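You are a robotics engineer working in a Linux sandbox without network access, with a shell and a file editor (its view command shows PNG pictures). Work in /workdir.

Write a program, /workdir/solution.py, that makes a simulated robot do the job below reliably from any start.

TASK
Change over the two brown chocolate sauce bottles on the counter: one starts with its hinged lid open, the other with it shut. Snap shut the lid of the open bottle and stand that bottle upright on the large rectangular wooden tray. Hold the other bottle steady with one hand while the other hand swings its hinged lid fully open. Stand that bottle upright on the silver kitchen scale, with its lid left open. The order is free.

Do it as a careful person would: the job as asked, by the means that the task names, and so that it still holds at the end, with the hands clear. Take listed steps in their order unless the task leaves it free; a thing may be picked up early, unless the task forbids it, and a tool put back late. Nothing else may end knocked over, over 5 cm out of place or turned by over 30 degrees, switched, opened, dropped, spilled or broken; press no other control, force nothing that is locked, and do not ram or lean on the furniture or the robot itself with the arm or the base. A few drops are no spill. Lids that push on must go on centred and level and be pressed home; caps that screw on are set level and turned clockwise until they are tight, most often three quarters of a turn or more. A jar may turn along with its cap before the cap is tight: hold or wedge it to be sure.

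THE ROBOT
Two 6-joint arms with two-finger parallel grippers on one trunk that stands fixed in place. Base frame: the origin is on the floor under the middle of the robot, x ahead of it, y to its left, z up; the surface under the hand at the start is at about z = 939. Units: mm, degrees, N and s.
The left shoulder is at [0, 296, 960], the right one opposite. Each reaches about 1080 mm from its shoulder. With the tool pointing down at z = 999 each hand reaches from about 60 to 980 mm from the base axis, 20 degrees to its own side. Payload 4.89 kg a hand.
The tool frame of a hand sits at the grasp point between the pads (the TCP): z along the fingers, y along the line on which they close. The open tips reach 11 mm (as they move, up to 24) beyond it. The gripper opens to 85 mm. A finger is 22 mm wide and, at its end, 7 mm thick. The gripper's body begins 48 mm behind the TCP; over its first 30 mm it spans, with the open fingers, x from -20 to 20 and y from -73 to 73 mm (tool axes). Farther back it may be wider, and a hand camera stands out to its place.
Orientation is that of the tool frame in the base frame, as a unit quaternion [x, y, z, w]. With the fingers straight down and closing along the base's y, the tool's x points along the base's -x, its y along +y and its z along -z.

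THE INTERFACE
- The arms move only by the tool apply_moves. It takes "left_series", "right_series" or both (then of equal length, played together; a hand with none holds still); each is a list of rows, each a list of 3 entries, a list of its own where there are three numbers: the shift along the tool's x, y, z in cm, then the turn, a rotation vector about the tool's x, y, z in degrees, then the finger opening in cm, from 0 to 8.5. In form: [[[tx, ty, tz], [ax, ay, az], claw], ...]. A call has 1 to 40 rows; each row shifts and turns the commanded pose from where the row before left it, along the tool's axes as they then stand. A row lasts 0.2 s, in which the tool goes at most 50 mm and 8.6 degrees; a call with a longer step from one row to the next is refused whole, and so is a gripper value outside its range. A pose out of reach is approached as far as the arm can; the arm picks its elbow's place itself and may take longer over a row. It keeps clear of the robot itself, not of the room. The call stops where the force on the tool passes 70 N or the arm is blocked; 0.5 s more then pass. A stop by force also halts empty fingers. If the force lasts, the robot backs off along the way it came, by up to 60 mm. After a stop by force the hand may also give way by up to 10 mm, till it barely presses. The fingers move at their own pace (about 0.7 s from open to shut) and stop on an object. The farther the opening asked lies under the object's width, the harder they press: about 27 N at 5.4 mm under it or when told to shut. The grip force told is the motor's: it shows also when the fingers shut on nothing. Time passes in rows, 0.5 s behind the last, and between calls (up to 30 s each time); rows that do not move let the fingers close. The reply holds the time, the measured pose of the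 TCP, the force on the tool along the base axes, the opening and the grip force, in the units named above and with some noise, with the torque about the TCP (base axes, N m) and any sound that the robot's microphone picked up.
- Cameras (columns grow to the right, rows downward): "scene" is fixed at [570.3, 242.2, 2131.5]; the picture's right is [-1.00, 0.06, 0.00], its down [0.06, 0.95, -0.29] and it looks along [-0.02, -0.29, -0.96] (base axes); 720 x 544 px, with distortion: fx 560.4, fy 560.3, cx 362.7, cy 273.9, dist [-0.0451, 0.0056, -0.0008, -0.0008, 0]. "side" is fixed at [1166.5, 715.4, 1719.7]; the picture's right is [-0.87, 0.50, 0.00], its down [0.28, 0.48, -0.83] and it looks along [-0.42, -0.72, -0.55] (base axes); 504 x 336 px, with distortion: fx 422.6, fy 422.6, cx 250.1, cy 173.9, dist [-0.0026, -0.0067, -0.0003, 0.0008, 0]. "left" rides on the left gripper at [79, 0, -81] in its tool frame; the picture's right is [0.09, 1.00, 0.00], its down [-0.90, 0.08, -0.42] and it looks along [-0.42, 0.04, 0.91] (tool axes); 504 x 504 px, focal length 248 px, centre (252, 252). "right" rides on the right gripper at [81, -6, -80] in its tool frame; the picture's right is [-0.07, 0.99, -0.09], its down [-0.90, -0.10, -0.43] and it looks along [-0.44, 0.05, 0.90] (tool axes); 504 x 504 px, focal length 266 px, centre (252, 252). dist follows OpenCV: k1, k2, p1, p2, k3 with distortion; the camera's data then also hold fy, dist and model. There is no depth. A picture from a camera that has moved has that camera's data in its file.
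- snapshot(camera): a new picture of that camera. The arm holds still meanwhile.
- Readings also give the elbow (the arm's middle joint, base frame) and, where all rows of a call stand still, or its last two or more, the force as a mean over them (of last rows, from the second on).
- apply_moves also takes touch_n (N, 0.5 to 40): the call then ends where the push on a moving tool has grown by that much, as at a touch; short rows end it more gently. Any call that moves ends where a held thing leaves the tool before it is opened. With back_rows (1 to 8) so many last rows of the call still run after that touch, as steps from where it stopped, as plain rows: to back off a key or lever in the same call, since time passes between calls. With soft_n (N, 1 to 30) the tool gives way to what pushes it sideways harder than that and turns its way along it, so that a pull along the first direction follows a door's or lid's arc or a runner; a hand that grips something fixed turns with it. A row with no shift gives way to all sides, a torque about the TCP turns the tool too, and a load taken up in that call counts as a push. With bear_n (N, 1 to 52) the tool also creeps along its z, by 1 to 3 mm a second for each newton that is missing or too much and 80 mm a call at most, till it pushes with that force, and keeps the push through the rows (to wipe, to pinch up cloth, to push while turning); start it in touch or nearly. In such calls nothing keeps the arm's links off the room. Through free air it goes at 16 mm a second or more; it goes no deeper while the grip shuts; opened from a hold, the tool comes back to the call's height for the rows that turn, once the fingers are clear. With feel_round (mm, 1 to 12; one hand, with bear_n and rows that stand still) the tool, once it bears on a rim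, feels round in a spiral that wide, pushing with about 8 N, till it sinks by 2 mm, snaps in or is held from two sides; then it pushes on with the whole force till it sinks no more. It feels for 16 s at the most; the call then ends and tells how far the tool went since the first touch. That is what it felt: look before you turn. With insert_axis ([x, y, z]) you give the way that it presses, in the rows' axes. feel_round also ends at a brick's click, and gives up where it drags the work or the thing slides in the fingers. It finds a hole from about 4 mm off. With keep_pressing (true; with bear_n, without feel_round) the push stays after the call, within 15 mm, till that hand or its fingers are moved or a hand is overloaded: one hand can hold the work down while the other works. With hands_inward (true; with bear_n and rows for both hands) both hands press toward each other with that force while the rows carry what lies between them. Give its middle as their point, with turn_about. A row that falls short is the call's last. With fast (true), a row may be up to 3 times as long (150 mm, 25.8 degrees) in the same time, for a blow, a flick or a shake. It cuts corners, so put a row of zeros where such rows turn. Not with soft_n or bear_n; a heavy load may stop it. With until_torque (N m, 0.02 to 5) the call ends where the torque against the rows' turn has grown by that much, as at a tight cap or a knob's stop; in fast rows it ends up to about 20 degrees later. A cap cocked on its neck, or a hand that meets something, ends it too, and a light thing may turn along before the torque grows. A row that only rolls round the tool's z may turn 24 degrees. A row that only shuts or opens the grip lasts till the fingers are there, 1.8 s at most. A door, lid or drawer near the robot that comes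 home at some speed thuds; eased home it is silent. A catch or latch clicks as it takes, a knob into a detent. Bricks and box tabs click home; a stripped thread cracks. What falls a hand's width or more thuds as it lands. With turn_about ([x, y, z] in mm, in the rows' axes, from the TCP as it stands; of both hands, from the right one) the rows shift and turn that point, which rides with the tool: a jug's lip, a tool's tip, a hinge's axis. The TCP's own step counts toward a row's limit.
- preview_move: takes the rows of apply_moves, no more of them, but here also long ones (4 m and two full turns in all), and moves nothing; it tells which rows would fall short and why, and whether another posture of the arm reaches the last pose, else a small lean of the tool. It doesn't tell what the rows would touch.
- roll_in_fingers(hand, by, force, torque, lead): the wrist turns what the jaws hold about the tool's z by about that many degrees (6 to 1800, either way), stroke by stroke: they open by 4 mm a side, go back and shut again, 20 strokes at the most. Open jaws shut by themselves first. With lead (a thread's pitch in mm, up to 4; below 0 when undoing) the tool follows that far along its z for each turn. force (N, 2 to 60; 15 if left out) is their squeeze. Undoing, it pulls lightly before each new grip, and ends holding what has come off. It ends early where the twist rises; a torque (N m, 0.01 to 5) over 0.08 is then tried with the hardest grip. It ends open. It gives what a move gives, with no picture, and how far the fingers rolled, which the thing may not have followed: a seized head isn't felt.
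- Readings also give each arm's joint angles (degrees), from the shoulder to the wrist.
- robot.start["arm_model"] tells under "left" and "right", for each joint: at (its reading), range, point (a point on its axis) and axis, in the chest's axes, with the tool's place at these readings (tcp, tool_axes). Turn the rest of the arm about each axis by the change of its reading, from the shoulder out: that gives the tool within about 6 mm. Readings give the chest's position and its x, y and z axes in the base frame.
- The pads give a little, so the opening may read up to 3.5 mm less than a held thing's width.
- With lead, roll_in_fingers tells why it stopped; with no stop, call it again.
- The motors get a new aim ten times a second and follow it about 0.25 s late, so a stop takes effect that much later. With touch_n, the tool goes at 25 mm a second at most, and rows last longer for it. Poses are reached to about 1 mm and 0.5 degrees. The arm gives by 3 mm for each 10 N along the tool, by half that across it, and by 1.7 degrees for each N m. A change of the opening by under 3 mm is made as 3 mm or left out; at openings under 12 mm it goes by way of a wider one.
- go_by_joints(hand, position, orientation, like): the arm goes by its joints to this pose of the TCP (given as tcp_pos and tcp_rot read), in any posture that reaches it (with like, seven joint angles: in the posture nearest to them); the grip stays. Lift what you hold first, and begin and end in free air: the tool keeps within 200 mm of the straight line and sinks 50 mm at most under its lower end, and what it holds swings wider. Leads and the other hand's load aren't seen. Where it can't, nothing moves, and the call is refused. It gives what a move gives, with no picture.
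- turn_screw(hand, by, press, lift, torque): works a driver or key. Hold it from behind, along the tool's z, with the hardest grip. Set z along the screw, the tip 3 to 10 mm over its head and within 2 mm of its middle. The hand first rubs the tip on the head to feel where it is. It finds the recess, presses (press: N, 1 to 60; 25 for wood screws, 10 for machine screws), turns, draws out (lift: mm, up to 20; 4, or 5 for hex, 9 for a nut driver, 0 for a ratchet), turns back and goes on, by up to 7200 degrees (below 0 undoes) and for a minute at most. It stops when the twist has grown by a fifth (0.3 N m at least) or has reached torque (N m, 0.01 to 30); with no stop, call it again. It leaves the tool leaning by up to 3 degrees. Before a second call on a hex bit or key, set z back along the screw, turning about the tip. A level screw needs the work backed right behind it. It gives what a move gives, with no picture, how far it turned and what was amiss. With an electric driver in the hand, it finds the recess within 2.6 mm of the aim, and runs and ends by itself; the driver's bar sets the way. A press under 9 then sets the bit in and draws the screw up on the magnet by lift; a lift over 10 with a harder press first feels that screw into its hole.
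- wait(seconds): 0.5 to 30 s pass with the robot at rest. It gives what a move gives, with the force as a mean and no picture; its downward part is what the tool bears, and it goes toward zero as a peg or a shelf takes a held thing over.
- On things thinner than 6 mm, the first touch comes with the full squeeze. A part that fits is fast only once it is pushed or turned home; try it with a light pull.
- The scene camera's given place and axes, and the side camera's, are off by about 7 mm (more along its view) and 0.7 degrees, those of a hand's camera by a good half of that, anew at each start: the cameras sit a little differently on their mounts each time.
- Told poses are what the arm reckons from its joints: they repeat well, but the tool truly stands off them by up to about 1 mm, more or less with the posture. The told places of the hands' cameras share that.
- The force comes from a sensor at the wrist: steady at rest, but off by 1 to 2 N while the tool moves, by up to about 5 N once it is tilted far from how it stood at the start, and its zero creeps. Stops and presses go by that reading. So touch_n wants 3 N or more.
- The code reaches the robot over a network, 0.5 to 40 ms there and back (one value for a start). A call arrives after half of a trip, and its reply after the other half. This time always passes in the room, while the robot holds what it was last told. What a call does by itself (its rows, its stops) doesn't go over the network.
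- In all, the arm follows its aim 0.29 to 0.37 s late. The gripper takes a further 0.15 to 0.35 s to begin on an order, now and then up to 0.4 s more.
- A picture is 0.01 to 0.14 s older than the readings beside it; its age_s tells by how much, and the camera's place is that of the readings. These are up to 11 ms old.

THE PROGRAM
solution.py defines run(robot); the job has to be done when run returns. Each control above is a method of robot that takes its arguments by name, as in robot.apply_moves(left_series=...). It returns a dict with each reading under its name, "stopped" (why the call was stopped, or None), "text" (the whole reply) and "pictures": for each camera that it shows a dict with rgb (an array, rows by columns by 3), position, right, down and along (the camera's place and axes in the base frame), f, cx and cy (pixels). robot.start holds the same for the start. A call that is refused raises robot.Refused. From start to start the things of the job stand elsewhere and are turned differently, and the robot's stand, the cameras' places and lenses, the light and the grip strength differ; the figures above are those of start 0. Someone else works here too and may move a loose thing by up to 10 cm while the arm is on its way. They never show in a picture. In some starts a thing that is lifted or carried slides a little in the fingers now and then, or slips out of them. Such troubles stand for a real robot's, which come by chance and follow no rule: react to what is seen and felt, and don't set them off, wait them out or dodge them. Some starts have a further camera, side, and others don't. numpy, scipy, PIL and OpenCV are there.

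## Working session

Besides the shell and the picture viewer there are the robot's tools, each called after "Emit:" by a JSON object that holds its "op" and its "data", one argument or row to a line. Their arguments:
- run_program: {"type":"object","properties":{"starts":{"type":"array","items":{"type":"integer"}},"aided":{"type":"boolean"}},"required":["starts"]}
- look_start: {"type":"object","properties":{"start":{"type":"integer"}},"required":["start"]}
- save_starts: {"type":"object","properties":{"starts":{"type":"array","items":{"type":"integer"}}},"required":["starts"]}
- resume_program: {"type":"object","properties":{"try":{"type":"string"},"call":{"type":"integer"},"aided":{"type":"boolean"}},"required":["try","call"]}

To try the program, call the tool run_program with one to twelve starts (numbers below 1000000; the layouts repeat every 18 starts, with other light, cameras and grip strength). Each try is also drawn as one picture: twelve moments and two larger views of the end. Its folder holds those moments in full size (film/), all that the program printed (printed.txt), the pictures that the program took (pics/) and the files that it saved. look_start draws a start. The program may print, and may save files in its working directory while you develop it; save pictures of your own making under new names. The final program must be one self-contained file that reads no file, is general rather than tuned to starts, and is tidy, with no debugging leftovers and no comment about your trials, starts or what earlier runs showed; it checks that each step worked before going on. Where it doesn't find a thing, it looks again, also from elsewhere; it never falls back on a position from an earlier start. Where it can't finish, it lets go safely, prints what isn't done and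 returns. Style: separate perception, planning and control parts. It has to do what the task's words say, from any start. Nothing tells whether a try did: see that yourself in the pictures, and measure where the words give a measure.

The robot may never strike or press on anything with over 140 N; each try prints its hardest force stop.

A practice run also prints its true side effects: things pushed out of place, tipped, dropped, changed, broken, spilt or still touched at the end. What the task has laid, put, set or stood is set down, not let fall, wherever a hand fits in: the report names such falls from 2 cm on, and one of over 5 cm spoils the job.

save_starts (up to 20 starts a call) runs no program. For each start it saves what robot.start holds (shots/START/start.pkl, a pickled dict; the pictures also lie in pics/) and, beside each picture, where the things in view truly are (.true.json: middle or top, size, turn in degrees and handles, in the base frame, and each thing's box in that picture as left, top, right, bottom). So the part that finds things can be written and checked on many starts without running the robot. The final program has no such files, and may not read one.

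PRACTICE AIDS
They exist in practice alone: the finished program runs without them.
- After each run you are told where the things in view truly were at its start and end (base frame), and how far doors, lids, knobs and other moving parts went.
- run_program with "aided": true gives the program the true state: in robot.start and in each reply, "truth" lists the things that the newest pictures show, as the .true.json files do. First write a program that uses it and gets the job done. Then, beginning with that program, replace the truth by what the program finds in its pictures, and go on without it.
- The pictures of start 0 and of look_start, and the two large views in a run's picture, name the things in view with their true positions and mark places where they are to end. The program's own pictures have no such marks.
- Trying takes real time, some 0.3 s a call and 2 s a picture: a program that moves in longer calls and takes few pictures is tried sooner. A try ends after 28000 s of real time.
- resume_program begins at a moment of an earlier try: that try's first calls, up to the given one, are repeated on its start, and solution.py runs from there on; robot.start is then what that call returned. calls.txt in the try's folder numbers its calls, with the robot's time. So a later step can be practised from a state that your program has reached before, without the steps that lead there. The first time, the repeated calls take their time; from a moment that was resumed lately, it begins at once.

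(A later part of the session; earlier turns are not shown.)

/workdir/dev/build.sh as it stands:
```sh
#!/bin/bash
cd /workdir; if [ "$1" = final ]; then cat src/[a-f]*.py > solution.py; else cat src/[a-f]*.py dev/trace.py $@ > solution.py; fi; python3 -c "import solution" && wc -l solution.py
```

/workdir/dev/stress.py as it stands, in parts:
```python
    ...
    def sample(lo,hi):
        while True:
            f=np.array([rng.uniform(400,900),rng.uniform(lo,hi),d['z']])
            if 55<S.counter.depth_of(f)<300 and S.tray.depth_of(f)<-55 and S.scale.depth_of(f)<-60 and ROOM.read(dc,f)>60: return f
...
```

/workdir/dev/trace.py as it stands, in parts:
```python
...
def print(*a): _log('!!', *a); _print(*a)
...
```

Emit:
{"op": "run_program", "data": {
  "starts": [171,174,163,176],
  "aided": true
}}

```text
start 171: the program ran to its end; ended at 246 s after 105 calls; force stops 0; side effects: none; picture: runs/027_start171/film.png
truly, at the start (base frame, mm): second chocolate sauce bottle flip lid middle [779.0, -163.0, 1111.0], turned to 150.0 degrees (shut 0.0, open 150.0); chocolate sauce bottle middle [743.0, -156.0, 1020.0], turned -102.0 degrees; wooden tray middle [1042.0, -208.0, 968.0], turned -91.0 degrees; chocolate sauce bottle middle [666.0, -105.0, 1020.0], turned 87.0 degrees; chocolate sauce bottle flip lid middle [664.0, -105.0, 1115.0], turned to 20.7 degrees (shut 0.0, open 150.0); kitchen scale pan top [787.0, 217.0, 955.0], turned -96.0 degrees
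truly, at the end (base frame, mm): second chocolate sauce bottle flip lid middle [1041.0, -209.0, 1117.0], turned to -0.0 degrees (shut 0.0, open 150.0); chocolate sauce bottle middle [1041.0, -209.0, 1029.0], turned 22.0 degrees; wooden tray middle [1042.0, -208.0, 968.0], turned -91.0 degrees; chocolate sauce bottle middle [788.0, 215.0, 1038.0], turned -22.0 degrees; chocolate sauce bottle flip lid middle [802.0, 250.0, 1129.0], turned to 150.0 degrees (shut 0.0, open 150.0); kitchen scale pan top [787.0, 217.0, 955.0], turned -96.0 degrees
truly, parts that move: second chocolate sauce bottle flip lid turns from 0 (shut) to 150 (open) degrees: 150 at the start, -0 to 150 on the way, -0 at the end; chocolate sauce bottle flip lid turns from 0 (shut) to 150 (open) degrees: 20.7 at the start, 20.4 to 150 on the way, 150 at the end; kitchen scale tare button slides from 0 (shut) to 2 (open) mm: -0 at the start, -0 to -0 on the way, -0 at the end; second counter chest drawer slides from 0 (shut) to 475 (open) mm: 0 at the start, 0 to 0 on the way, 0 at the end

start 174: the program ran to its end; ended at 236 s after 101 calls; force stops 0; side effects: none; picture: runs/027_start174/film.png
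truly, at the start (base frame, mm): second chocolate sauce bottle flip lid middle [745.0, -275.0, 1112.0], turned to 150.0 degrees (shut 0.0, open 150.0); chocolate sauce bottle middle [710.0, -286.0, 1021.0], turned -73.0 degrees; wooden tray middle [1077.0, -266.0, 969.0], turned -177.0 degrees; chocolate sauce bottle middle [686.0, -26.0, 1021.0], turned 81.0 degrees; chocolate sauce bottle flip lid middle [684.0, -26.0, 1115.0], turned to 20.8 degrees (shut 0.0, open 150.0); kitchen scale pan top [792.0, 229.0, 956.0], turned -94.0 degrees; kitchen scale tare button middle [685.0, 181.0, 957.0], slid to -0.0 (shut 0.0, open 2.0)
truly, at the end (base frame, mm): second chocolate sauce bottle flip lid middle [1079.0, -264.0, 1117.0], turned to -0.0 degrees (shut 0.0, open 150.0); chocolate sauce bottle middle [1079.0, -264.0, 1030.0], turned 10.0 degrees; wooden tray middle [1077.0, -266.0, 969.0], turned -177.0 degrees; chocolate sauce bottle middle [793.0, 223.0, 1039.0], turned -12.0 degrees; chocolate sauce bottle flip lid middle [800.0, 260.0, 1130.0], turned to 150.0 degrees (shut 0.0, open 150.0); kitchen scale pan top [792.0, 229.0, 956.0], turned -94.0 degrees
truly, parts that move: second chocolate sauce bottle flip lid turns from 0 (shut) to 150 (open) degrees: 150 at the start, -0 to 150 on the way, -0 at the end; chocolate sauce bottle flip lid turns from 0 (shut) to 150 (open) degrees: 20.8 at the start, 20.5 to 150 on the way, 150 at the end; kitchen scale tare button slides from 0 (shut) to 2 (open) mm: -0 at the start, -0 to -0 on the way, -0 at the end; top counter chest drawer slides from 0 (shut) to 475 (open) mm: 0 at the start, 0 to 0 on the way, 0 at the end

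start 163: the program ran to its end; ended at 283 s after 123 calls; force stops 0; side effects: none; picture: runs/027_start163/film.png
truly, at the start (base frame, mm): second chocolate sauce bottle flip lid middle [644.0, -148.0, 1118.0], turned to 140.4 degrees (shut 0.0, open 150.0); chocolate sauce bottle middle [651.0, -112.0, 1023.0], turned 169.0 degrees; wooden tray middle [1007.0, 65.0, 971.0], turned -172.0 degrees; chocolate sauce bottle middle [655.0, 53.0, 1023.0], turned 169.0 degrees; chocolate sauce bottle flip lid middle [655.0, 53.0, 1111.0], turned to -0.0 degrees (shut 0.0, open 150.0); kitchen scale pan top [692.0, 360.0, 958.0], turned -85.0 degrees; kitchen scale tare button middle [594.0, 297.0, 959.0], slid to -0.0 (shut 0.0, open 2.0); kitchen scale middle [675.0, 359.0, 949.0], turned -85.0 degrees
truly, at the end (base frame, mm): second chocolate sauce bottle flip lid middle [1010.0, 63.0, 1120.0], turned to -0.0 degrees (shut 0.0, open 150.0); chocolate sauce bottle middle [1010.0, 62.0, 1033.0], turned 156.0 degrees; wooden tray middle [1007.0, 65.0, 971.0], turned -172.0 degrees; chocolate sauce bottle middle [699.0, 359.0, 1041.0], turned -11.0 degrees; chocolate sauce bottle flip lid middle [706.0, 396.0, 1133.0], turned to 150.0 degrees (shut 0.0, open 150.0); kitchen scale pan top [692.0, 360.0, 958.0], turned -85.0 degrees; kitchen scale tare button middle [594.0, 297.0, 959.0], slid to -0.0 (shut 0.0, open 2.0)
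truly, parts that move: second chocolate sauce bottle flip lid turns from 0 (shut) to 150 (open) degrees: 140.4 at the start, -0 to 140.4 on the way, -0 at the end; chocolate sauce bottle flip lid turns from 0 (shut) to 150 (open) degrees: -0 at the start, -0 to 150 on the way, 150 at the end; kitchen scale tare button slides from 0 (shut) to 2 (open) mm: -0 at the start, -0 to -0 on the way, -0 at the end
Looking again, because the bottle slipped or touched something.

start 176: the program ran to its end; ended at 229 s after 99 calls; force stops 0; side effects: none; picture: runs/027_start176/film.png
truly, at the start (base frame, mm): second chocolate sauce bottle flip lid middle [684.0, -116.0, 1113.0], turned to 150.0 degrees (shut 0.0, open 150.0); chocolate sauce bottle middle [647.0, -124.0, 1022.0], turned -78.0 degrees; wooden tray middle [1033.0, -191.0, 970.0], turned 91.0 degrees; chocolate sauce bottle middle [635.0, 77.0, 1022.0], turned -165.0 degrees; chocolate sauce bottle flip lid middle [636.0, 75.0, 1117.0], turned to 20.2 degrees (shut 0.0, open 150.0); kitchen scale pan top [638.0, 228.0, 957.0], turned -90.0 degrees; kitchen scale tare button middle [534.0, 174.0, 958.0], slid to -0.0 (shut 0.0, open 2.0); kitchen scale middle [620.0, 228.0, 948.0], turned -90.0 degrees
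truly, at the end (base frame, mm): second chocolate sauce bottle flip lid middle [969.0, -201.0, 1119.0], turned to -0.0 degrees (shut 0.0, open 150.0); chocolate sauce bottle middle [969.0, -201.0, 1031.0], turned 10.0 degrees; wooden tray middle [1033.0, -191.0, 970.0], turned 91.0 degrees; chocolate sauce bottle middle [636.0, 231.0, 1040.0], turned -20.0 degrees; chocolate sauce bottle flip lid middle [649.0, 267.0, 1131.0], turned to 150.0 degrees (shut 0.0, open 150.0); kitchen scale pan top [638.0, 228.0, 957.0], turned -90.0 degrees; kitchen scale tare button middle [534.0, 174.0, 958.0], slid to -0.0 (shut 0.0, open 2.0); kitchen scale middle [620.0, 228.0, 948.0], turned -90.0 degrees
truly, parts that move: second chocolate sauce bottle flip lid turns from 0 (shut) to 150 (open) degrees: 150 at the start, -0 to 150 on the way, -0 at the end; chocolate sauce bottle flip lid turns from 0 (shut) to 150 (open) degrees: 20.2 at the start, 19.7 to 150 on the way, 150 at the end; kitchen scale tare button slides from 0 (shut) to 2 (open) mm: -0 at the start, -0 to -0 on the way, -0 at the end
```

```bash
cd /workdir && grep -h "plan_work" runs/027*/log.txt; dev/build.sh final; grep -n -i "truth\|debug\|start[0-9 ]\|pickle\|open(" solution.py | head -20; md5sum solution.py
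```

```text
   plan_work -> Plan([ 645.  -135.   940.9] f45 left -90.0 mover right (0, 70.0)) 0.7s
   plan_work -> Plan([660.   45.  940.9] f-135 left 90.0 mover left (0, 70.0)) 0.8s
   plan_work -> Plan([660.   45.  940.9] f-135 left 90.0 mover left (0, 70.0)) 0.8s
   plan_work -> Plan([ 675.  -270.   935.6] f-45 right 90.0 mover right (180, 70.0)) 0.6s
   plan_work -> Plan([ 645.  -120.   935.6] f-135 left 90.0 mover right (0, 70.0)) 0.7s
   plan_work -> Plan([ 705.  -285.   936.5] f-45 right 90.0 mover right (180, 70.0)) 0.6s
   plan_work -> Plan([660.  -15.  936.5] f-135 left 90.0 mover left (0, 70.0)) 0.7s
   plan_work -> Plan([ 645.  -120.   938.8] f-45 right 90.0 mover right (180, 70.0)) 0.9s
   plan_work -> Plan([630.   45.  938.8] f-135 left 90.0 mover left (0, 70.0)) 1.0s
1508 solution.py
391:    return pixels, [part.start + cv2.convexHull(pixels[part], returnPoints=False)[:, 0] for part in PARTS]
1453:    def swing_open(self, hand, bottle):
0a019fc4f7488f642bd1cfcb688c97f7  solution.py
```

Emit:
{"op": "run_program", "data": {
  "starts": [1008,2017,30026,4035,50044,6053,700062,8071,90080,10089,110098,12107]
}}

```text
start 1008: the program ran to its end; ended at 238 s after 101 calls; force stops 0; side effects: none; picture: runs/028_start1008/film.png
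truly, at the start (base frame, mm): second chocolate sauce bottle flip lid middle [561.0, -233.0, 1115.0], turned to 143.4 degrees (shut 0.0, open 150.0); chocolate sauce bottle middle [569.0, -197.0, 1022.0], turned 169.0 degrees; wooden tray middle [913.0, -154.0, 970.0], turned 165.0 degrees; chocolate sauce bottle middle [603.0, -9.0, 1022.0], turned 121.0 degrees; chocolate sauce bottle flip lid middle [602.0, -10.0, 1116.0], turned to 18.0 degrees (shut 0.0, open 150.0); kitchen scale pan top [688.0, 233.0, 957.0], turned -93.0 degrees; kitchen scale tare button middle [582.0, 183.0, 958.0], slid to -0.0 (shut 0.0, open 2.0)
truly, at the end (base frame, mm): second chocolate sauce bottle flip lid middle [917.0, -159.0, 1119.0], turned to -0.0 degrees (shut 0.0, open 150.0); chocolate sauce bottle middle [917.0, -159.0, 1031.0], turned 19.0 degrees; wooden tray middle [913.0, -154.0, 970.0], turned 165.0 degrees; chocolate sauce bottle middle [694.0, 228.0, 1040.0], turned -19.0 degrees; chocolate sauce bottle flip lid middle [706.0, 263.0, 1131.0], turned to 150.0 degrees (shut 0.0, open 150.0); kitchen scale pan top [688.0, 233.0, 957.0], turned -93.0 degrees; kitchen scale tare button middle [582.0, 183.0, 958.0], slid to -0.0 (shut 0.0, open 2.0)
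truly, parts that move: second chocolate sauce bottle flip lid turns from 0 (shut) to 150 (open) degrees: 143.4 at the start, -0 to 143.5 on the way, -0 at the end; chocolate sauce bottle flip lid turns from 0 (shut) to 150 (open) degrees: 18 at the start, 18 to 150 on the way, 150 at the end; kitchen scale tare button slides from 0 (shut) to 2 (open) mm: -0 at the start, -0 to -0 on the way, -0 at the end

start 2017: the program ran to its end; ended at 245 s after 103 calls; force stops 0; side effects: none; picture: runs/028_start2017/film.png
truly, at the start (base frame, mm): second chocolate sauce bottle flip lid middle [644.0, -148.0, 1118.0], turned to 140.4 degrees (shut 0.0, open 150.0); chocolate sauce bottle middle [651.0, -112.0, 1023.0], turned 169.0 degrees; wooden tray middle [1007.0, 65.0, 971.0], turned -172.0 degrees; chocolate sauce bottle middle [655.0, 53.0, 1023.0], turned 169.0 degrees; chocolate sauce bottle flip lid middle [655.0, 53.0, 1111.0], turned to -0.0 degrees (shut 0.0, open 150.0); kitchen scale pan top [692.0, 360.0, 958.0], turned -85.0 degrees; kitchen scale tare button middle [594.0, 297.0, 959.0], slid to -0.0 (shut 0.0, open 2.0); kitchen scale middle [675.0, 359.0, 949.0], turned -85.0 degrees
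truly, at the end (base frame, mm): second chocolate sauce bottle flip lid middle [1015.0, 57.0, 1120.0], turned to -0.0 degrees (shut 0.0, open 150.0); chocolate sauce bottle middle [1015.0, 57.0, 1032.0], turned 159.0 degrees; wooden tray middle [1007.0, 65.0, 971.0], turned -172.0 degrees; chocolate sauce bottle middle [695.0, 354.0, 1041.0], turned -9.0 degrees; chocolate sauce bottle flip lid middle [701.0, 391.0, 1133.0], turned to 150.0 degrees (shut 0.0, open 150.0); kitchen scale pan top [692.0, 360.0, 958.0], turned -85.0 degrees; kitchen scale tare button middle [594.0, 297.0, 959.0], slid to -0.0 (shut 0.0, open 2.0)
truly, parts that move: second chocolate sauce bottle flip lid turns from 0 (shut) to 150 (open) degrees: 140.4 at the start, -0 to 140.4 on the way, -0 at the end; chocolate sauce bottle flip lid turns from 0 (shut) to 150 (open) degrees: -0 at the start, -0 to 150 on the way, 150 at the end; kitchen scale tare button slides from 0 (shut) to 2 (open) mm: -0 at the start, -0 to -0 on the way, -0 at the end

start 30026: the program ran to its end; ended at 270 s after 110 calls; force stops 0; side effects: none; picture: runs/028_start30026/film.png
truly, at the start (base frame, mm): second chocolate sauce bottle flip lid middle [663.0, -316.0, 1124.0], turned to 141.3 degrees (shut 0.0, open 150.0); chocolate sauce bottle middle [696.0, -302.0, 1030.0], turned 113.0 degrees; wooden tray middle [1052.0, -156.0, 978.0], turned -8.0 degrees; chocolate sauce bottle middle [567.0, -208.0, 1030.0], turned 104.0 degrees; chocolate sauce bottle flip lid middle [567.0, -208.0, 1118.0], turned to -0.0 degrees (shut 0.0, open 150.0); kitchen scale pan top [655.0, 126.0, 965.0], turned -84.0 degrees; kitchen scale tare button middle [557.0, 61.0, 966.0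], slid to -0.0 (shut 0.0, open 2.0); kitchen scale middle [637.0, 124.0, 956.0], turned -84.0 degrees
truly, at the end (base frame, mm): second chocolate sauce bottle flip lid middle [1057.0, -157.0, 1127.0], turned to -0.0 degrees (shut 0.0, open 150.0); chocolate sauce bottle middle [1057.0, -157.0, 1039.0], turned 7.0 degrees; wooden tray middle [1052.0, -156.0, 978.0], turned -8.0 degrees; chocolate sauce bottle middle [665.0, 125.0, 1048.0], turned -27.0 degrees; chocolate sauce bottle flip lid middle [682.0, 158.0, 1139.0], turned to 150.0 degrees (shut 0.0, open 150.0); kitchen scale pan top [655.0, 126.0, 965.0], turned -84.0 degrees
truly, parts that move: second chocolate sauce bottle flip lid turns from 0 (shut) to 150 (open) degrees: 141.3 at the start, -0 to 141.3 on the way, -0 at the end; chocolate sauce bottle flip lid turns from 0 (shut) to 150 (open) degrees: -0 at the start, -0 to 150 on the way, 150 at the end; kitchen scale tare button slides from 0 (shut) to 2 (open) mm: -0 at the start, -0 to -0 on the way, -0 at the end

start 4035: the program ran to its end; ended at 249 s after 101 calls; force stops 0; side effects: none; picture: runs/028_start4035/film.png
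truly, at the start (base frame, mm): second chocolate sauce bottle flip lid middle [607.0, -202.0, 1115.0], turned to 150.0 degrees (shut 0.0, open 150.0); chocolate sauce bottle middle [634.0, -228.0, 1024.0], turned 45.0 degrees; wooden tray middle [1067.0, -226.0, 971.0], turned 4.0 degrees; chocolate sauce bottle middle [509.0, -23.0, 1024.0], turned 42.0 degrees; chocolate sauce bottle flip lid middle [506.0, -21.0, 1120.0], turned to 27.4 degrees (shut 0.0, open 150.0); kitchen scale pan top [706.0, 246.0, 958.0], turned -92.0 degrees; kitchen scale tare button middle [600.0, 195.0, 960.0], slid to -0.0 (shut 0.0, open 2.0)
truly, at the end (base frame, mm): second chocolate sauce bottle flip lid middle [1068.0, -226.0, 1120.0], turned to -0.0 degrees (shut 0.0, open 150.0); chocolate sauce bottle middle [1068.0, -225.0, 1033.0], turned 10.0 degrees; wooden tray middle [1067.0, -226.0, 971.0], turned 4.0 degrees; chocolate sauce bottle middle [708.0, 242.0, 1042.0], turned -19.0 degrees; chocolate sauce bottle flip lid middle [720.0, 277.0, 1133.0], turned to 150.0 degrees (shut 0.0, open 150.0); kitchen scale pan top [706.0, 246.0, 958.0], turned -92.0 degrees; kitchen scale tare button middle [600.0, 195.0, 960.0], slid to -0.0 (shut 0.0, open 2.0)
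truly, parts that move: second chocolate sauce bottle flip lid turns from 0 (shut) to 150 (open) degrees: 150 at the start, -0 to 150 on the way, -0 at the end; chocolate sauce bottle flip lid turns from 0 (shut) to 150 (open) degrees: 27.4 at the start, 27.4 to 150 on the way, 150 at the end; kitchen scale tare button slides from 0 (shut) to 2 (open) mm: -0 at the start, -0 to -0 on the way, -0 at the end; top counter chest drawer slides from 0 (shut) to 475 (open) mm: 0 at the start, 0 to 0 on the way, 0 at the end; second counter chest drawer slides from 0 (shut) to 475 (open) mm: 0 at the start, 0 to 0 on the way, 0 at the end

start 50044: the program ran to its end; ended at 229 s after 101 calls; force stops 0; side effects: none; picture: runs/028_start50044/film.png
truly, at the start (base frame, mm): second chocolate sauce bottle flip lid middle [542.0, -162.0, 1110.0], turned to 150.0 degrees (shut 0.0, open 150.0); chocolate sauce bottle middle [579.0, -160.0, 1019.0], turned 93.0 degrees; wooden tray middle [916.0, -103.0, 967.0], turned 95.0 degrees; chocolate sauce bottle middle [602.0, 96.0, 1019.0], turned -11.0 degrees; chocolate sauce bottle flip lid middle [603.0, 98.0, 1114.0], turned to 22.1 degrees (shut 0.0, open 150.0); kitchen scale pan top [624.0, 301.0, 954.0], turned -85.0 degrees; kitchen scale tare button middle [525.0, 238.0, 955.0], slid to -0.0 (shut 0.0, open 2.0)
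truly, at the end (base frame, mm): second chocolate sauce bottle flip lid middle [905.0, -106.0, 1116.0], turned to -0.0 degrees (shut 0.0, open 150.0); chocolate sauce bottle middle [905.0, -106.0, 1028.0], turned 22.0 degrees; wooden tray middle [916.0, -103.0, 967.0], turned 95.0 degrees; chocolate sauce bottle middle [626.0, 299.0, 1037.0], turned -9.0 degrees; chocolate sauce bottle flip lid middle [632.0, 336.0, 1128.0], turned to 150.0 degrees (shut 0.0, open 150.0); kitchen scale pan top [624.0, 301.0, 954.0], turned -85.0 degrees; kitchen scale tare button middle [525.0, 238.0, 955.0], slid to -0.0 (shut 0.0, open 2.0); kitchen scale middle [606.0, 300.0, 945.0], turned -85.0 degrees
truly, parts that move: second chocolate sauce bottle flip lid turns from 0 (shut) to 150 (open) degrees: 150 at the start, -0 to 150 on the way, -0 at the end; chocolate sauce bottle flip lid turns from 0 (shut) to 150 (open) degrees: 22.1 at the start, 21.9 to 150 on the way, 150 at the end; kitchen scale tare button slides from 0 (shut) to 2 (open) mm: -0 at the start, -0 to -0 on the way, -0 at the end

start 6053: the program ran to its end; ended at 240 s after 101 calls; force stops 0; side effects: none; picture: runs/028_start6053/film.png
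truly, at the start (base frame, mm): second chocolate sauce bottle flip lid middle [511.0, -263.0, 1116.0], turned to 138.9 degrees (shut 0.0, open 150.0); chocolate sauce bottle middle [543.0, -248.0, 1022.0], turned 115.0 degrees; wooden tray middle [930.0, -174.0, 969.0], turned 87.0 degrees; chocolate sauce bottle middle [572.0, -136.0, 1022.0], turned 106.0 degrees; chocolate sauce bottle flip lid middle [573.0, -136.0, 1109.0], turned to -0.0 degrees (shut 0.0, open 150.0); kitchen scale pan top [651.0, 199.0, 956.0], turned -87.0 degrees; kitchen scale tare button middle [551.0, 139.0, 958.0], slid to -0.0 (shut 0.0, open 2.0); kitchen scale middle [634.0, 198.0, 947.0], turned -87.0 degrees
truly, at the end (base frame, mm): second chocolate sauce bottle flip lid middle [930.0, -170.0, 1118.0], turned to -0.0 degrees (shut 0.0, open 150.0); chocolate sauce bottle middle [930.0, -169.0, 1031.0], turned 19.0 degrees; wooden tray middle [930.0, -174.0, 969.0], turned 87.0 degrees; chocolate sauce bottle middle [653.0, 202.0, 1040.0], turned -18.0 degrees; chocolate sauce bottle flip lid middle [664.0, 237.0, 1131.0], turned to 150.0 degrees (shut 0.0, open 150.0); kitchen scale pan top [651.0, 199.0, 956.0], turned -87.0 degrees; kitchen scale tare button middle [551.0, 139.0, 958.0], slid to -0.0 (shut 0.0, open 2.0)
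truly, parts that move: second chocolate sauce bottle flip lid turns from 0 (shut) to 150 (open) degrees: 138.9 at the start, -0 to 139 on the way, -0 at the end; chocolate sauce bottle flip lid turns from 0 (shut) to 150 (open) degrees: -0 at the start, -0 to 150 on the way, 150 at the end; kitchen scale tare button slides from 0 (shut) to 2 (open) mm: -0 at the start, -0 to -0 on the way, -0 at the end

start 700062: the program ran to its end; ended at 252 s after 103 calls; force stops 0; side effects: none; picture: runs/028_start700062/film.png
truly, at the start (base frame, mm): second chocolate sauce bottle flip lid middle [520.0, -198.0, 1114.0], turned to 145.9 degrees (shut 0.0, open 150.0); chocolate sauce bottle middle [483.0, -200.0, 1021.0], turned -86.0 degrees; wooden tray middle [1025.0, 87.0, 969.0], turned 5.0 degrees; chocolate sauce bottle middle [592.0, 50.0, 1021.0], turned 103.0 degrees; chocolate sauce bottle flip lid middle [593.0, 50.0, 1109.0], turned to -0.0 degrees (shut 0.0, open 150.0); kitchen scale pan top [640.0, 326.0, 956.0], turned -86.0 degrees; kitchen scale tare button middle [541.0, 264.0, 957.0], slid to -0.0 (shut 0.0, open 2.0)
truly, at the end (base frame, mm): second chocolate sauce bottle flip lid middle [1025.0, 98.0, 1118.0], turned to -0.0 degrees (shut 0.0, open 150.0); chocolate sauce bottle middle [1025.0, 98.0, 1031.0], turned 162.0 degrees; wooden tray middle [1025.0, 87.0, 969.0], turned 5.0 degrees; chocolate sauce bottle middle [638.0, 331.0, 1039.0], turned -11.0 degrees; chocolate sauce bottle flip lid middle [645.0, 368.0, 1131.0], turned to 150.0 degrees (shut 0.0, open 150.0); kitchen scale pan top [640.0, 326.0, 956.0], turned -86.0 degrees; kitchen scale tare button middle [541.0, 264.0, 957.0], slid to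 -0.0 (shut 0.0, open 2.0); kitchen scale middle [622.0, 325.0, 947.0], turned -86.0 degrees
truly, parts that move: second chocolate sauce bottle flip lid turns from 0 (shut) to 150 (open) degrees: 145.9 at the start, -0 to 146 on the way, -0 at the end; chocolate sauce bottle flip lid turns from 0 (shut) to 150 (open) degrees: -0 at the start, -0 to 150 on the way, 150 at the end; kitchen scale tare button slides from 0 (shut) to 2 (open) mm: -0 at the start, -0 to -0 on the way, -0 at the end; top counter chest drawer slides from 0 (shut) to 475 (open) mm: 0 at the start, 0 to 0 on the way, 0 at the end; second counter chest drawer slides from 0 (shut) to 475 (open) mm: 0 at the start, 0 to 0 on the way, 0 at the end

start 8071: the program ran to its end; ended at 276 s after 119 calls; force stops 0; side effects: none; picture: runs/028_start8071/film.png
truly, at the start (base frame, mm): second chocolate sauce bottle flip lid middle [681.0, -237.0, 1111.0], turned to 143.0 degrees (shut 0.0, open 150.0); chocolate sauce bottle middle [675.0, -201.0, 1018.0], turned -171.0 degrees; wooden tray middle [959.0, -208.0, 966.0], turned 177.0 degrees; chocolate sauce bottle middle [535.0, 15.0, 1018.0], turned 70.0 degrees; chocolate sauce bottle flip lid middle [535.0, 15.0, 1105.0], turned to -0.0 degrees (shut 0.0, open 150.0); kitchen scale pan top [689.0, 246.0, 953.0], turned -93.0 degrees; kitchen scale tare button middle [583.0, 195.0, 954.0], slid to -0.0 (shut 0.0, open 2.0)
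truly, at the end (base frame, mm): second chocolate sauce bottle flip lid middle [963.0, -208.0, 1114.0], turned to -0.0 degrees (shut 0.0, open 150.0); chocolate sauce bottle middle [963.0, -207.0, 1027.0], turned 11.0 degrees; wooden tray middle [959.0, -208.0, 966.0], turned 177.0 degrees; chocolate sauce bottle middle [690.0, 245.0, 1036.0], turned -20.0 degrees; chocolate sauce bottle flip lid middle [703.0, 280.0, 1127.0], turned to 150.0 degrees (shut 0.0, open 150.0); kitchen scale pan top [689.0, 246.0, 953.0], turned -93.0 degrees; kitchen scale tare button middle [583.0, 195.0, 954.0], slid to -0.0 (shut 0.0, open 2.0)
truly, parts that move: second chocolate sauce bottle flip lid turns from 0 (shut) to 150 (open) degrees: 143 at the start, -0 to 143 on the way, -0 at the end; chocolate sauce bottle flip lid turns from 0 (shut) to 150 (open) degrees: -0 at the start, -0 to 150 on the way, 150 at the end; kitchen scale tare button slides from 0 (shut) to 2 (open) mm: -0 at the start, -0 to -0 on the way, -0 at the end
Looking again, because the bottle slipped or touched something.
Looking again, because the bottle slipped or touched something.

start 90080: the program ran to its end; ended at 253 s after 102 calls; force stops 0; side effects: none; picture: runs/028_start90080/film.png
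truly, at the start (base frame, mm): second chocolate sauce bottle flip lid middle [537.0, -181.0, 1123.0], turned to 145.5 degrees (shut 0.0, open 150.0); chocolate sauce bottle middle [509.0, -204.0, 1030.0], turned -50.0 degrees; wooden tray middle [919.0, -99.0, 978.0], turned -6.0 degrees; chocolate sauce bottle middle [465.0, 96.0, 1030.0], turned -167.0 degrees; chocolate sauce bottle flip lid middle [465.0, 94.0, 1125.0], turned to 22.1 degrees (shut 0.0, open 150.0); kitchen scale pan top [682.0, 310.0, 965.0], turned -95.0 degrees; kitchen scale tare button middle [574.0, 264.0, 966.0], slid to -0.0 (shut 0.0, open 2.0)
truly, at the end (base frame, mm): second chocolate sauce bottle flip lid middle [929.0, -97.0, 1127.0], turned to -0.0 degrees (shut 0.0, open 150.0); chocolate sauce bottle middle [929.0, -96.0, 1039.0], turned 20.0 degrees; wooden tray middle [919.0, -99.0, 978.0], turned -6.0 degrees; chocolate sauce bottle middle [684.0, 316.0, 1048.0], turned -9.0 degrees; chocolate sauce bottle flip lid middle [690.0, 353.0, 1139.0], turned to 150.0 degrees (shut 0.0, open 150.0); kitchen scale pan top [682.0, 310.0, 965.0], turned -95.0 degrees; kitchen scale tare button middle [574.0, 264.0, 966.0], slid to -0.0 (shut 0.0, open 2.0)
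truly, parts that move: second chocolate sauce bottle flip lid turns from 0 (shut) to 150 (open) degrees: 145.5 at the start, -0 to 145.5 on the way, -0 at the end; chocolate sauce bottle flip lid turns from 0 (shut) to 150 (open) degrees: 22.1 at the start, 22 to 150 on the way, 150 at the end; kitchen scale tare button slides from 0 (shut) to 2 (open) mm: -0 at the start, -0 to -0 on the way, -0 at the end; top counter chest drawer slides from 0 (shut) to 475 (open) mm: 0 at the start, 0 to 0 on the way, 0 at the end

start 10089: the program ran to its end; ended at 249 s after 103 calls; force stops 0; side effects: none; picture: runs/028_start10089/film.png
truly, at the start (base frame, mm): second chocolate sauce bottle flip lid middle [779.0, -163.0, 1111.0], turned to 150.0 degrees (shut 0.0, open 150.0); chocolate sauce bottle middle [743.0, -156.0, 1020.0], turned -102.0 degrees; wooden tray middle [1042.0, -208.0, 968.0], turned -91.0 degrees; chocolate sauce bottle middle [666.0, -105.0, 1020.0], turned 87.0 degrees; chocolate sauce bottle flip lid middle [664.0, -105.0, 1115.0], turned to 20.7 degrees (shut 0.0, open 150.0); kitchen scale pan top [787.0, 217.0, 955.0], turned -96.0 degrees
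truly, at the end (base frame, mm): second chocolate sauce bottle flip lid middle [1040.0, -212.0, 1117.0], turned to -0.0 degrees (shut 0.0, open 150.0); chocolate sauce bottle middle [1040.0, -212.0, 1029.0], turned 20.0 degrees; wooden tray middle [1042.0, -208.0, 968.0], turned -91.0 degrees; chocolate sauce bottle middle [787.0, 218.0, 1038.0], turned -22.0 degrees; chocolate sauce bottle flip lid middle [801.0, 253.0, 1129.0], turned to 150.0 degrees (shut 0.0, open 150.0); kitchen scale pan top [787.0, 217.0, 955.0], turned -96.0 degrees
truly, parts that move: second chocolate sauce bottle flip lid turns from 0 (shut) to 150 (open) degrees: 150 at the start, -0 to 150 on the way, -0 at the end; chocolate sauce bottle flip lid turns from 0 (shut) to 150 (open) degrees: 20.7 at the start, 20.6 to 150 on the way, 150 at the end; kitchen scale tare button slides from 0 (shut) to 2 (open) mm: -0 at the start, -0 to -0 on the way, -0 at the end; second counter chest drawer slides from 0 (shut) to 475 (open) mm: 0 at the start, 0 to 0 on the way, 0 at the end

start 110098: the program ran to its end; ended at 243 s after 101 calls; force stops 0; side effects: none; picture: runs/028_start110098/film.png
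truly, at the start (base frame, mm): second chocolate sauce bottle flip lid middle [622.0, -196.0, 1124.0], turned to 141.8 degrees (shut 0.0, open 150.0); chocolate sauce bottle middle [639.0, -228.0, 1030.0], turned 29.0 degrees; wooden tray middle [944.0, -110.0, 978.0], turned 177.0 degrees; chocolate sauce bottle middle [561.0, 18.0, 1030.0], turned -130.0 degrees; chocolate sauce bottle flip lid middle [562.0, 17.0, 1122.0], turned to 11.5 degrees (shut 0.0, open 150.0); kitchen scale pan top [651.0, 301.0, 965.0], turned -87.0 degrees; kitchen scale tare button middle [551.0, 239.0, 966.0], slid to -0.0 (shut 0.0, open 2.0); kitchen scale middle [633.0, 300.0, 956.0], turned -87.0 degrees
truly, at the end (base frame, mm): second chocolate sauce bottle flip lid middle [943.0, -109.0, 1127.0], turned to -0.0 degrees (shut 0.0, open 150.0); chocolate sauce bottle middle [943.0, -108.0, 1039.0], turned 22.0 degrees; wooden tray middle [944.0, -110.0, 978.0], turned 177.0 degrees; chocolate sauce bottle middle [652.0, 301.0, 1048.0], turned -11.0 degrees; chocolate sauce bottle flip lid middle [658.0, 337.0, 1140.0], turned to 150.0 degrees (shut 0.0, open 150.0); kitchen scale pan top [651.0, 301.0, 965.0], turned -87.0 degrees; kitchen scale tare button middle [551.0, 239.0, 966.0], slid to -0.0 (shut 0.0, open 2.0); kitchen scale middle [633.0, 300.0, 956.0], turned -87.0 degrees
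truly, parts that move: second chocolate sauce bottle flip lid turns from 0 (shut) to 150 (open) degrees: 141.8 at the start, -0 to 141.8 on the way, -0 at the end; chocolate sauce bottle flip lid turns from 0 (shut) to 150 (open) degrees: 11.5 at the start, 11.1 to 150 on the way, 150 at the end; kitchen scale tare button slides from 0 (shut) to 2 (open) mm: -0 at the start, -0 to -0 on the way, -0 at the end; top counter chest drawer slides from 0 (shut) to 475 (open) mm: 0 at the start, 0 to 0 on the way, 0 at the end; second counter chest drawer slides from 0 (shut) to 475 (open) mm: 0 at the start, 0 to 0 on the way, 0 at the end
Looking again, because the bottle slipped or touched something.

start 12107: the program ran to its end; ended at 228 s after 99 calls; force stops 0; side effects: none; picture: runs/028_start12107/film.png
truly, at the start (base frame, mm): second chocolate sauce bottle flip lid middle [521.0, -260.0, 1118.0], turned to 150.0 degrees (shut 0.0, open 150.0); chocolate sauce bottle middle [510.0, -296.0, 1027.0], turned -18.0 degrees; wooden tray middle [992.0, -224.0, 975.0], turned 162.0 degrees; chocolate sauce bottle middle [594.0, -75.0, 1027.0], turned -21.0 degrees; chocolate sauce bottle flip lid middle [594.0, -76.0, 1114.0], turned to -0.0 degrees (shut 0.0, open 150.0); kitchen scale pan top [691.0, 137.0, 962.0], turned -93.0 degrees; kitchen scale tare button middle [584.0, 88.0, 963.0], slid to -0.0 (shut 0.0, open 2.0); kitchen scale middle [673.0, 138.0, 953.0], turned -93.0 degrees
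truly, at the end (base frame, mm): second chocolate sauce bottle flip lid middle [1006.0, -221.0, 1123.0], turned to -0.0 degrees (shut 0.0, open 150.0); chocolate sauce bottle middle [1006.0, -221.0, 1036.0], turned 11.0 degrees; wooden tray middle [992.0, -224.0, 975.0], turned 162.0 degrees; chocolate sauce bottle middle [697.0, 140.0, 1045.0], turned -20.0 degrees; chocolate sauce bottle flip lid middle [710.0, 175.0, 1136.0], turned to 150.0 degrees (shut 0.0, open 150.0); kitchen scale pan top [691.0, 137.0, 962.0], turned -93.0 degrees
truly, parts that move: second chocolate sauce bottle flip lid turns from 0 (shut) to 150 (open) degrees: 150 at the start, -0 to 150 on the way, -0 at the end; chocolate sauce bottle flip lid turns from 0 (shut) to 150 (open) degrees: -0 at the start, -0 to 150 on the way, 150 at the end; kitchen scale tare button slides from 0 (shut) to 2 (open) mm: -0 at the start, -0 to -0 on the way, -0 at the end
```

View /workdir/runs/028_start8071/film.png

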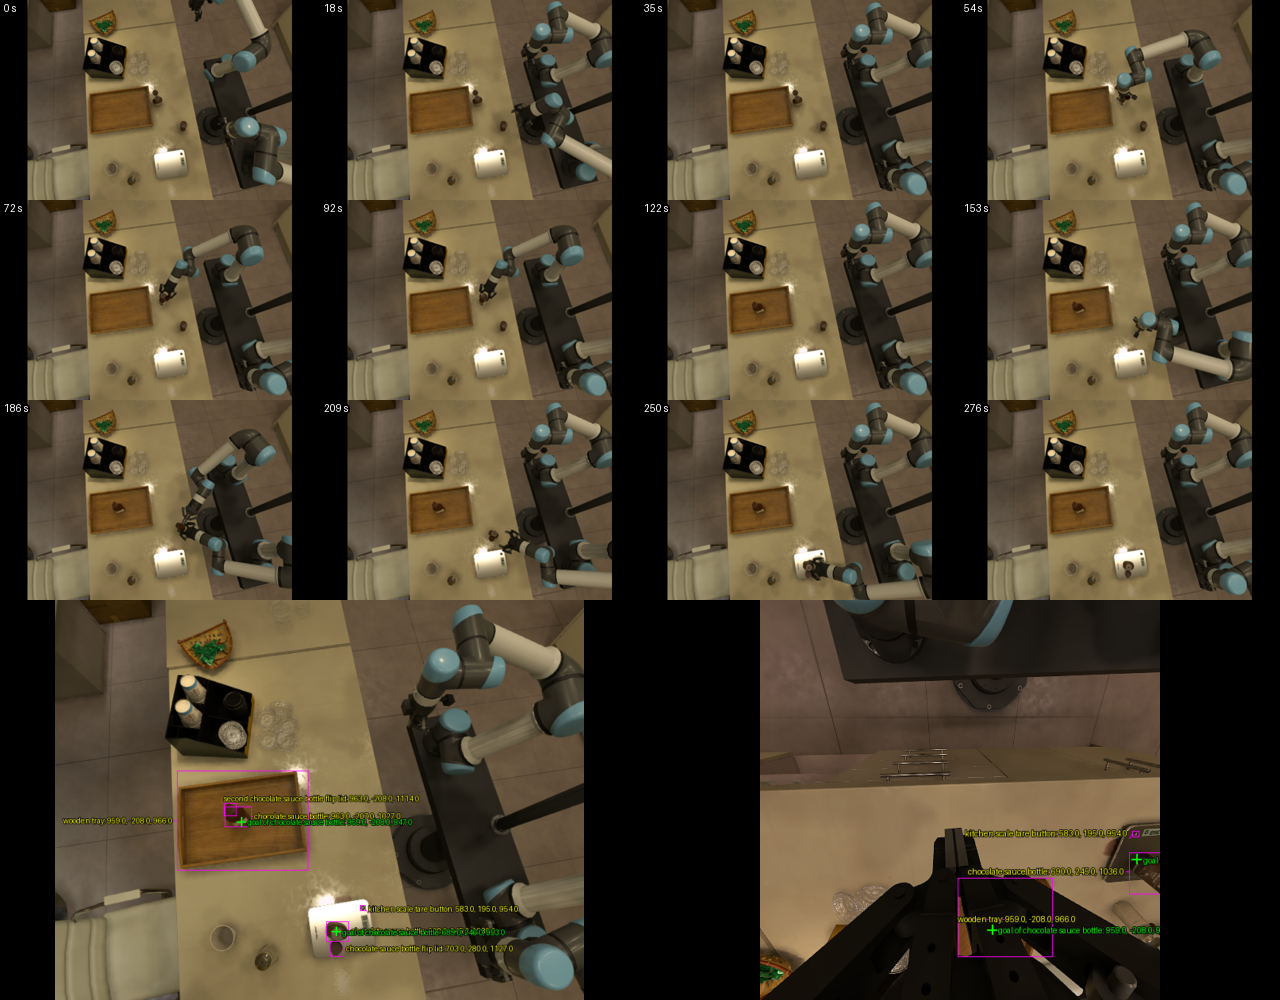

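```bash
python3 -c "
S=[1008, 2017, 30026, 4035, 50044, 6053, 700062, 8071, 90080, 10089, 110098, 12107]
print(sorted(s%18 for s in S))
import random; random.seed(5)
need=[i for i in range(18) if i not in [s%18 for s in S]]+random.sample(range(18),6)
print([random.randrange(100,55000)*18+i for i in need])"
```

```text
[0, 1, 2, 3, 4, 5, 6, 7, 8, 9, 10, 11]
[295590, 767371, 62978, 186837, 135358, 440387, 555128, 292673, 450954, 643243, 122083, 678846]
```

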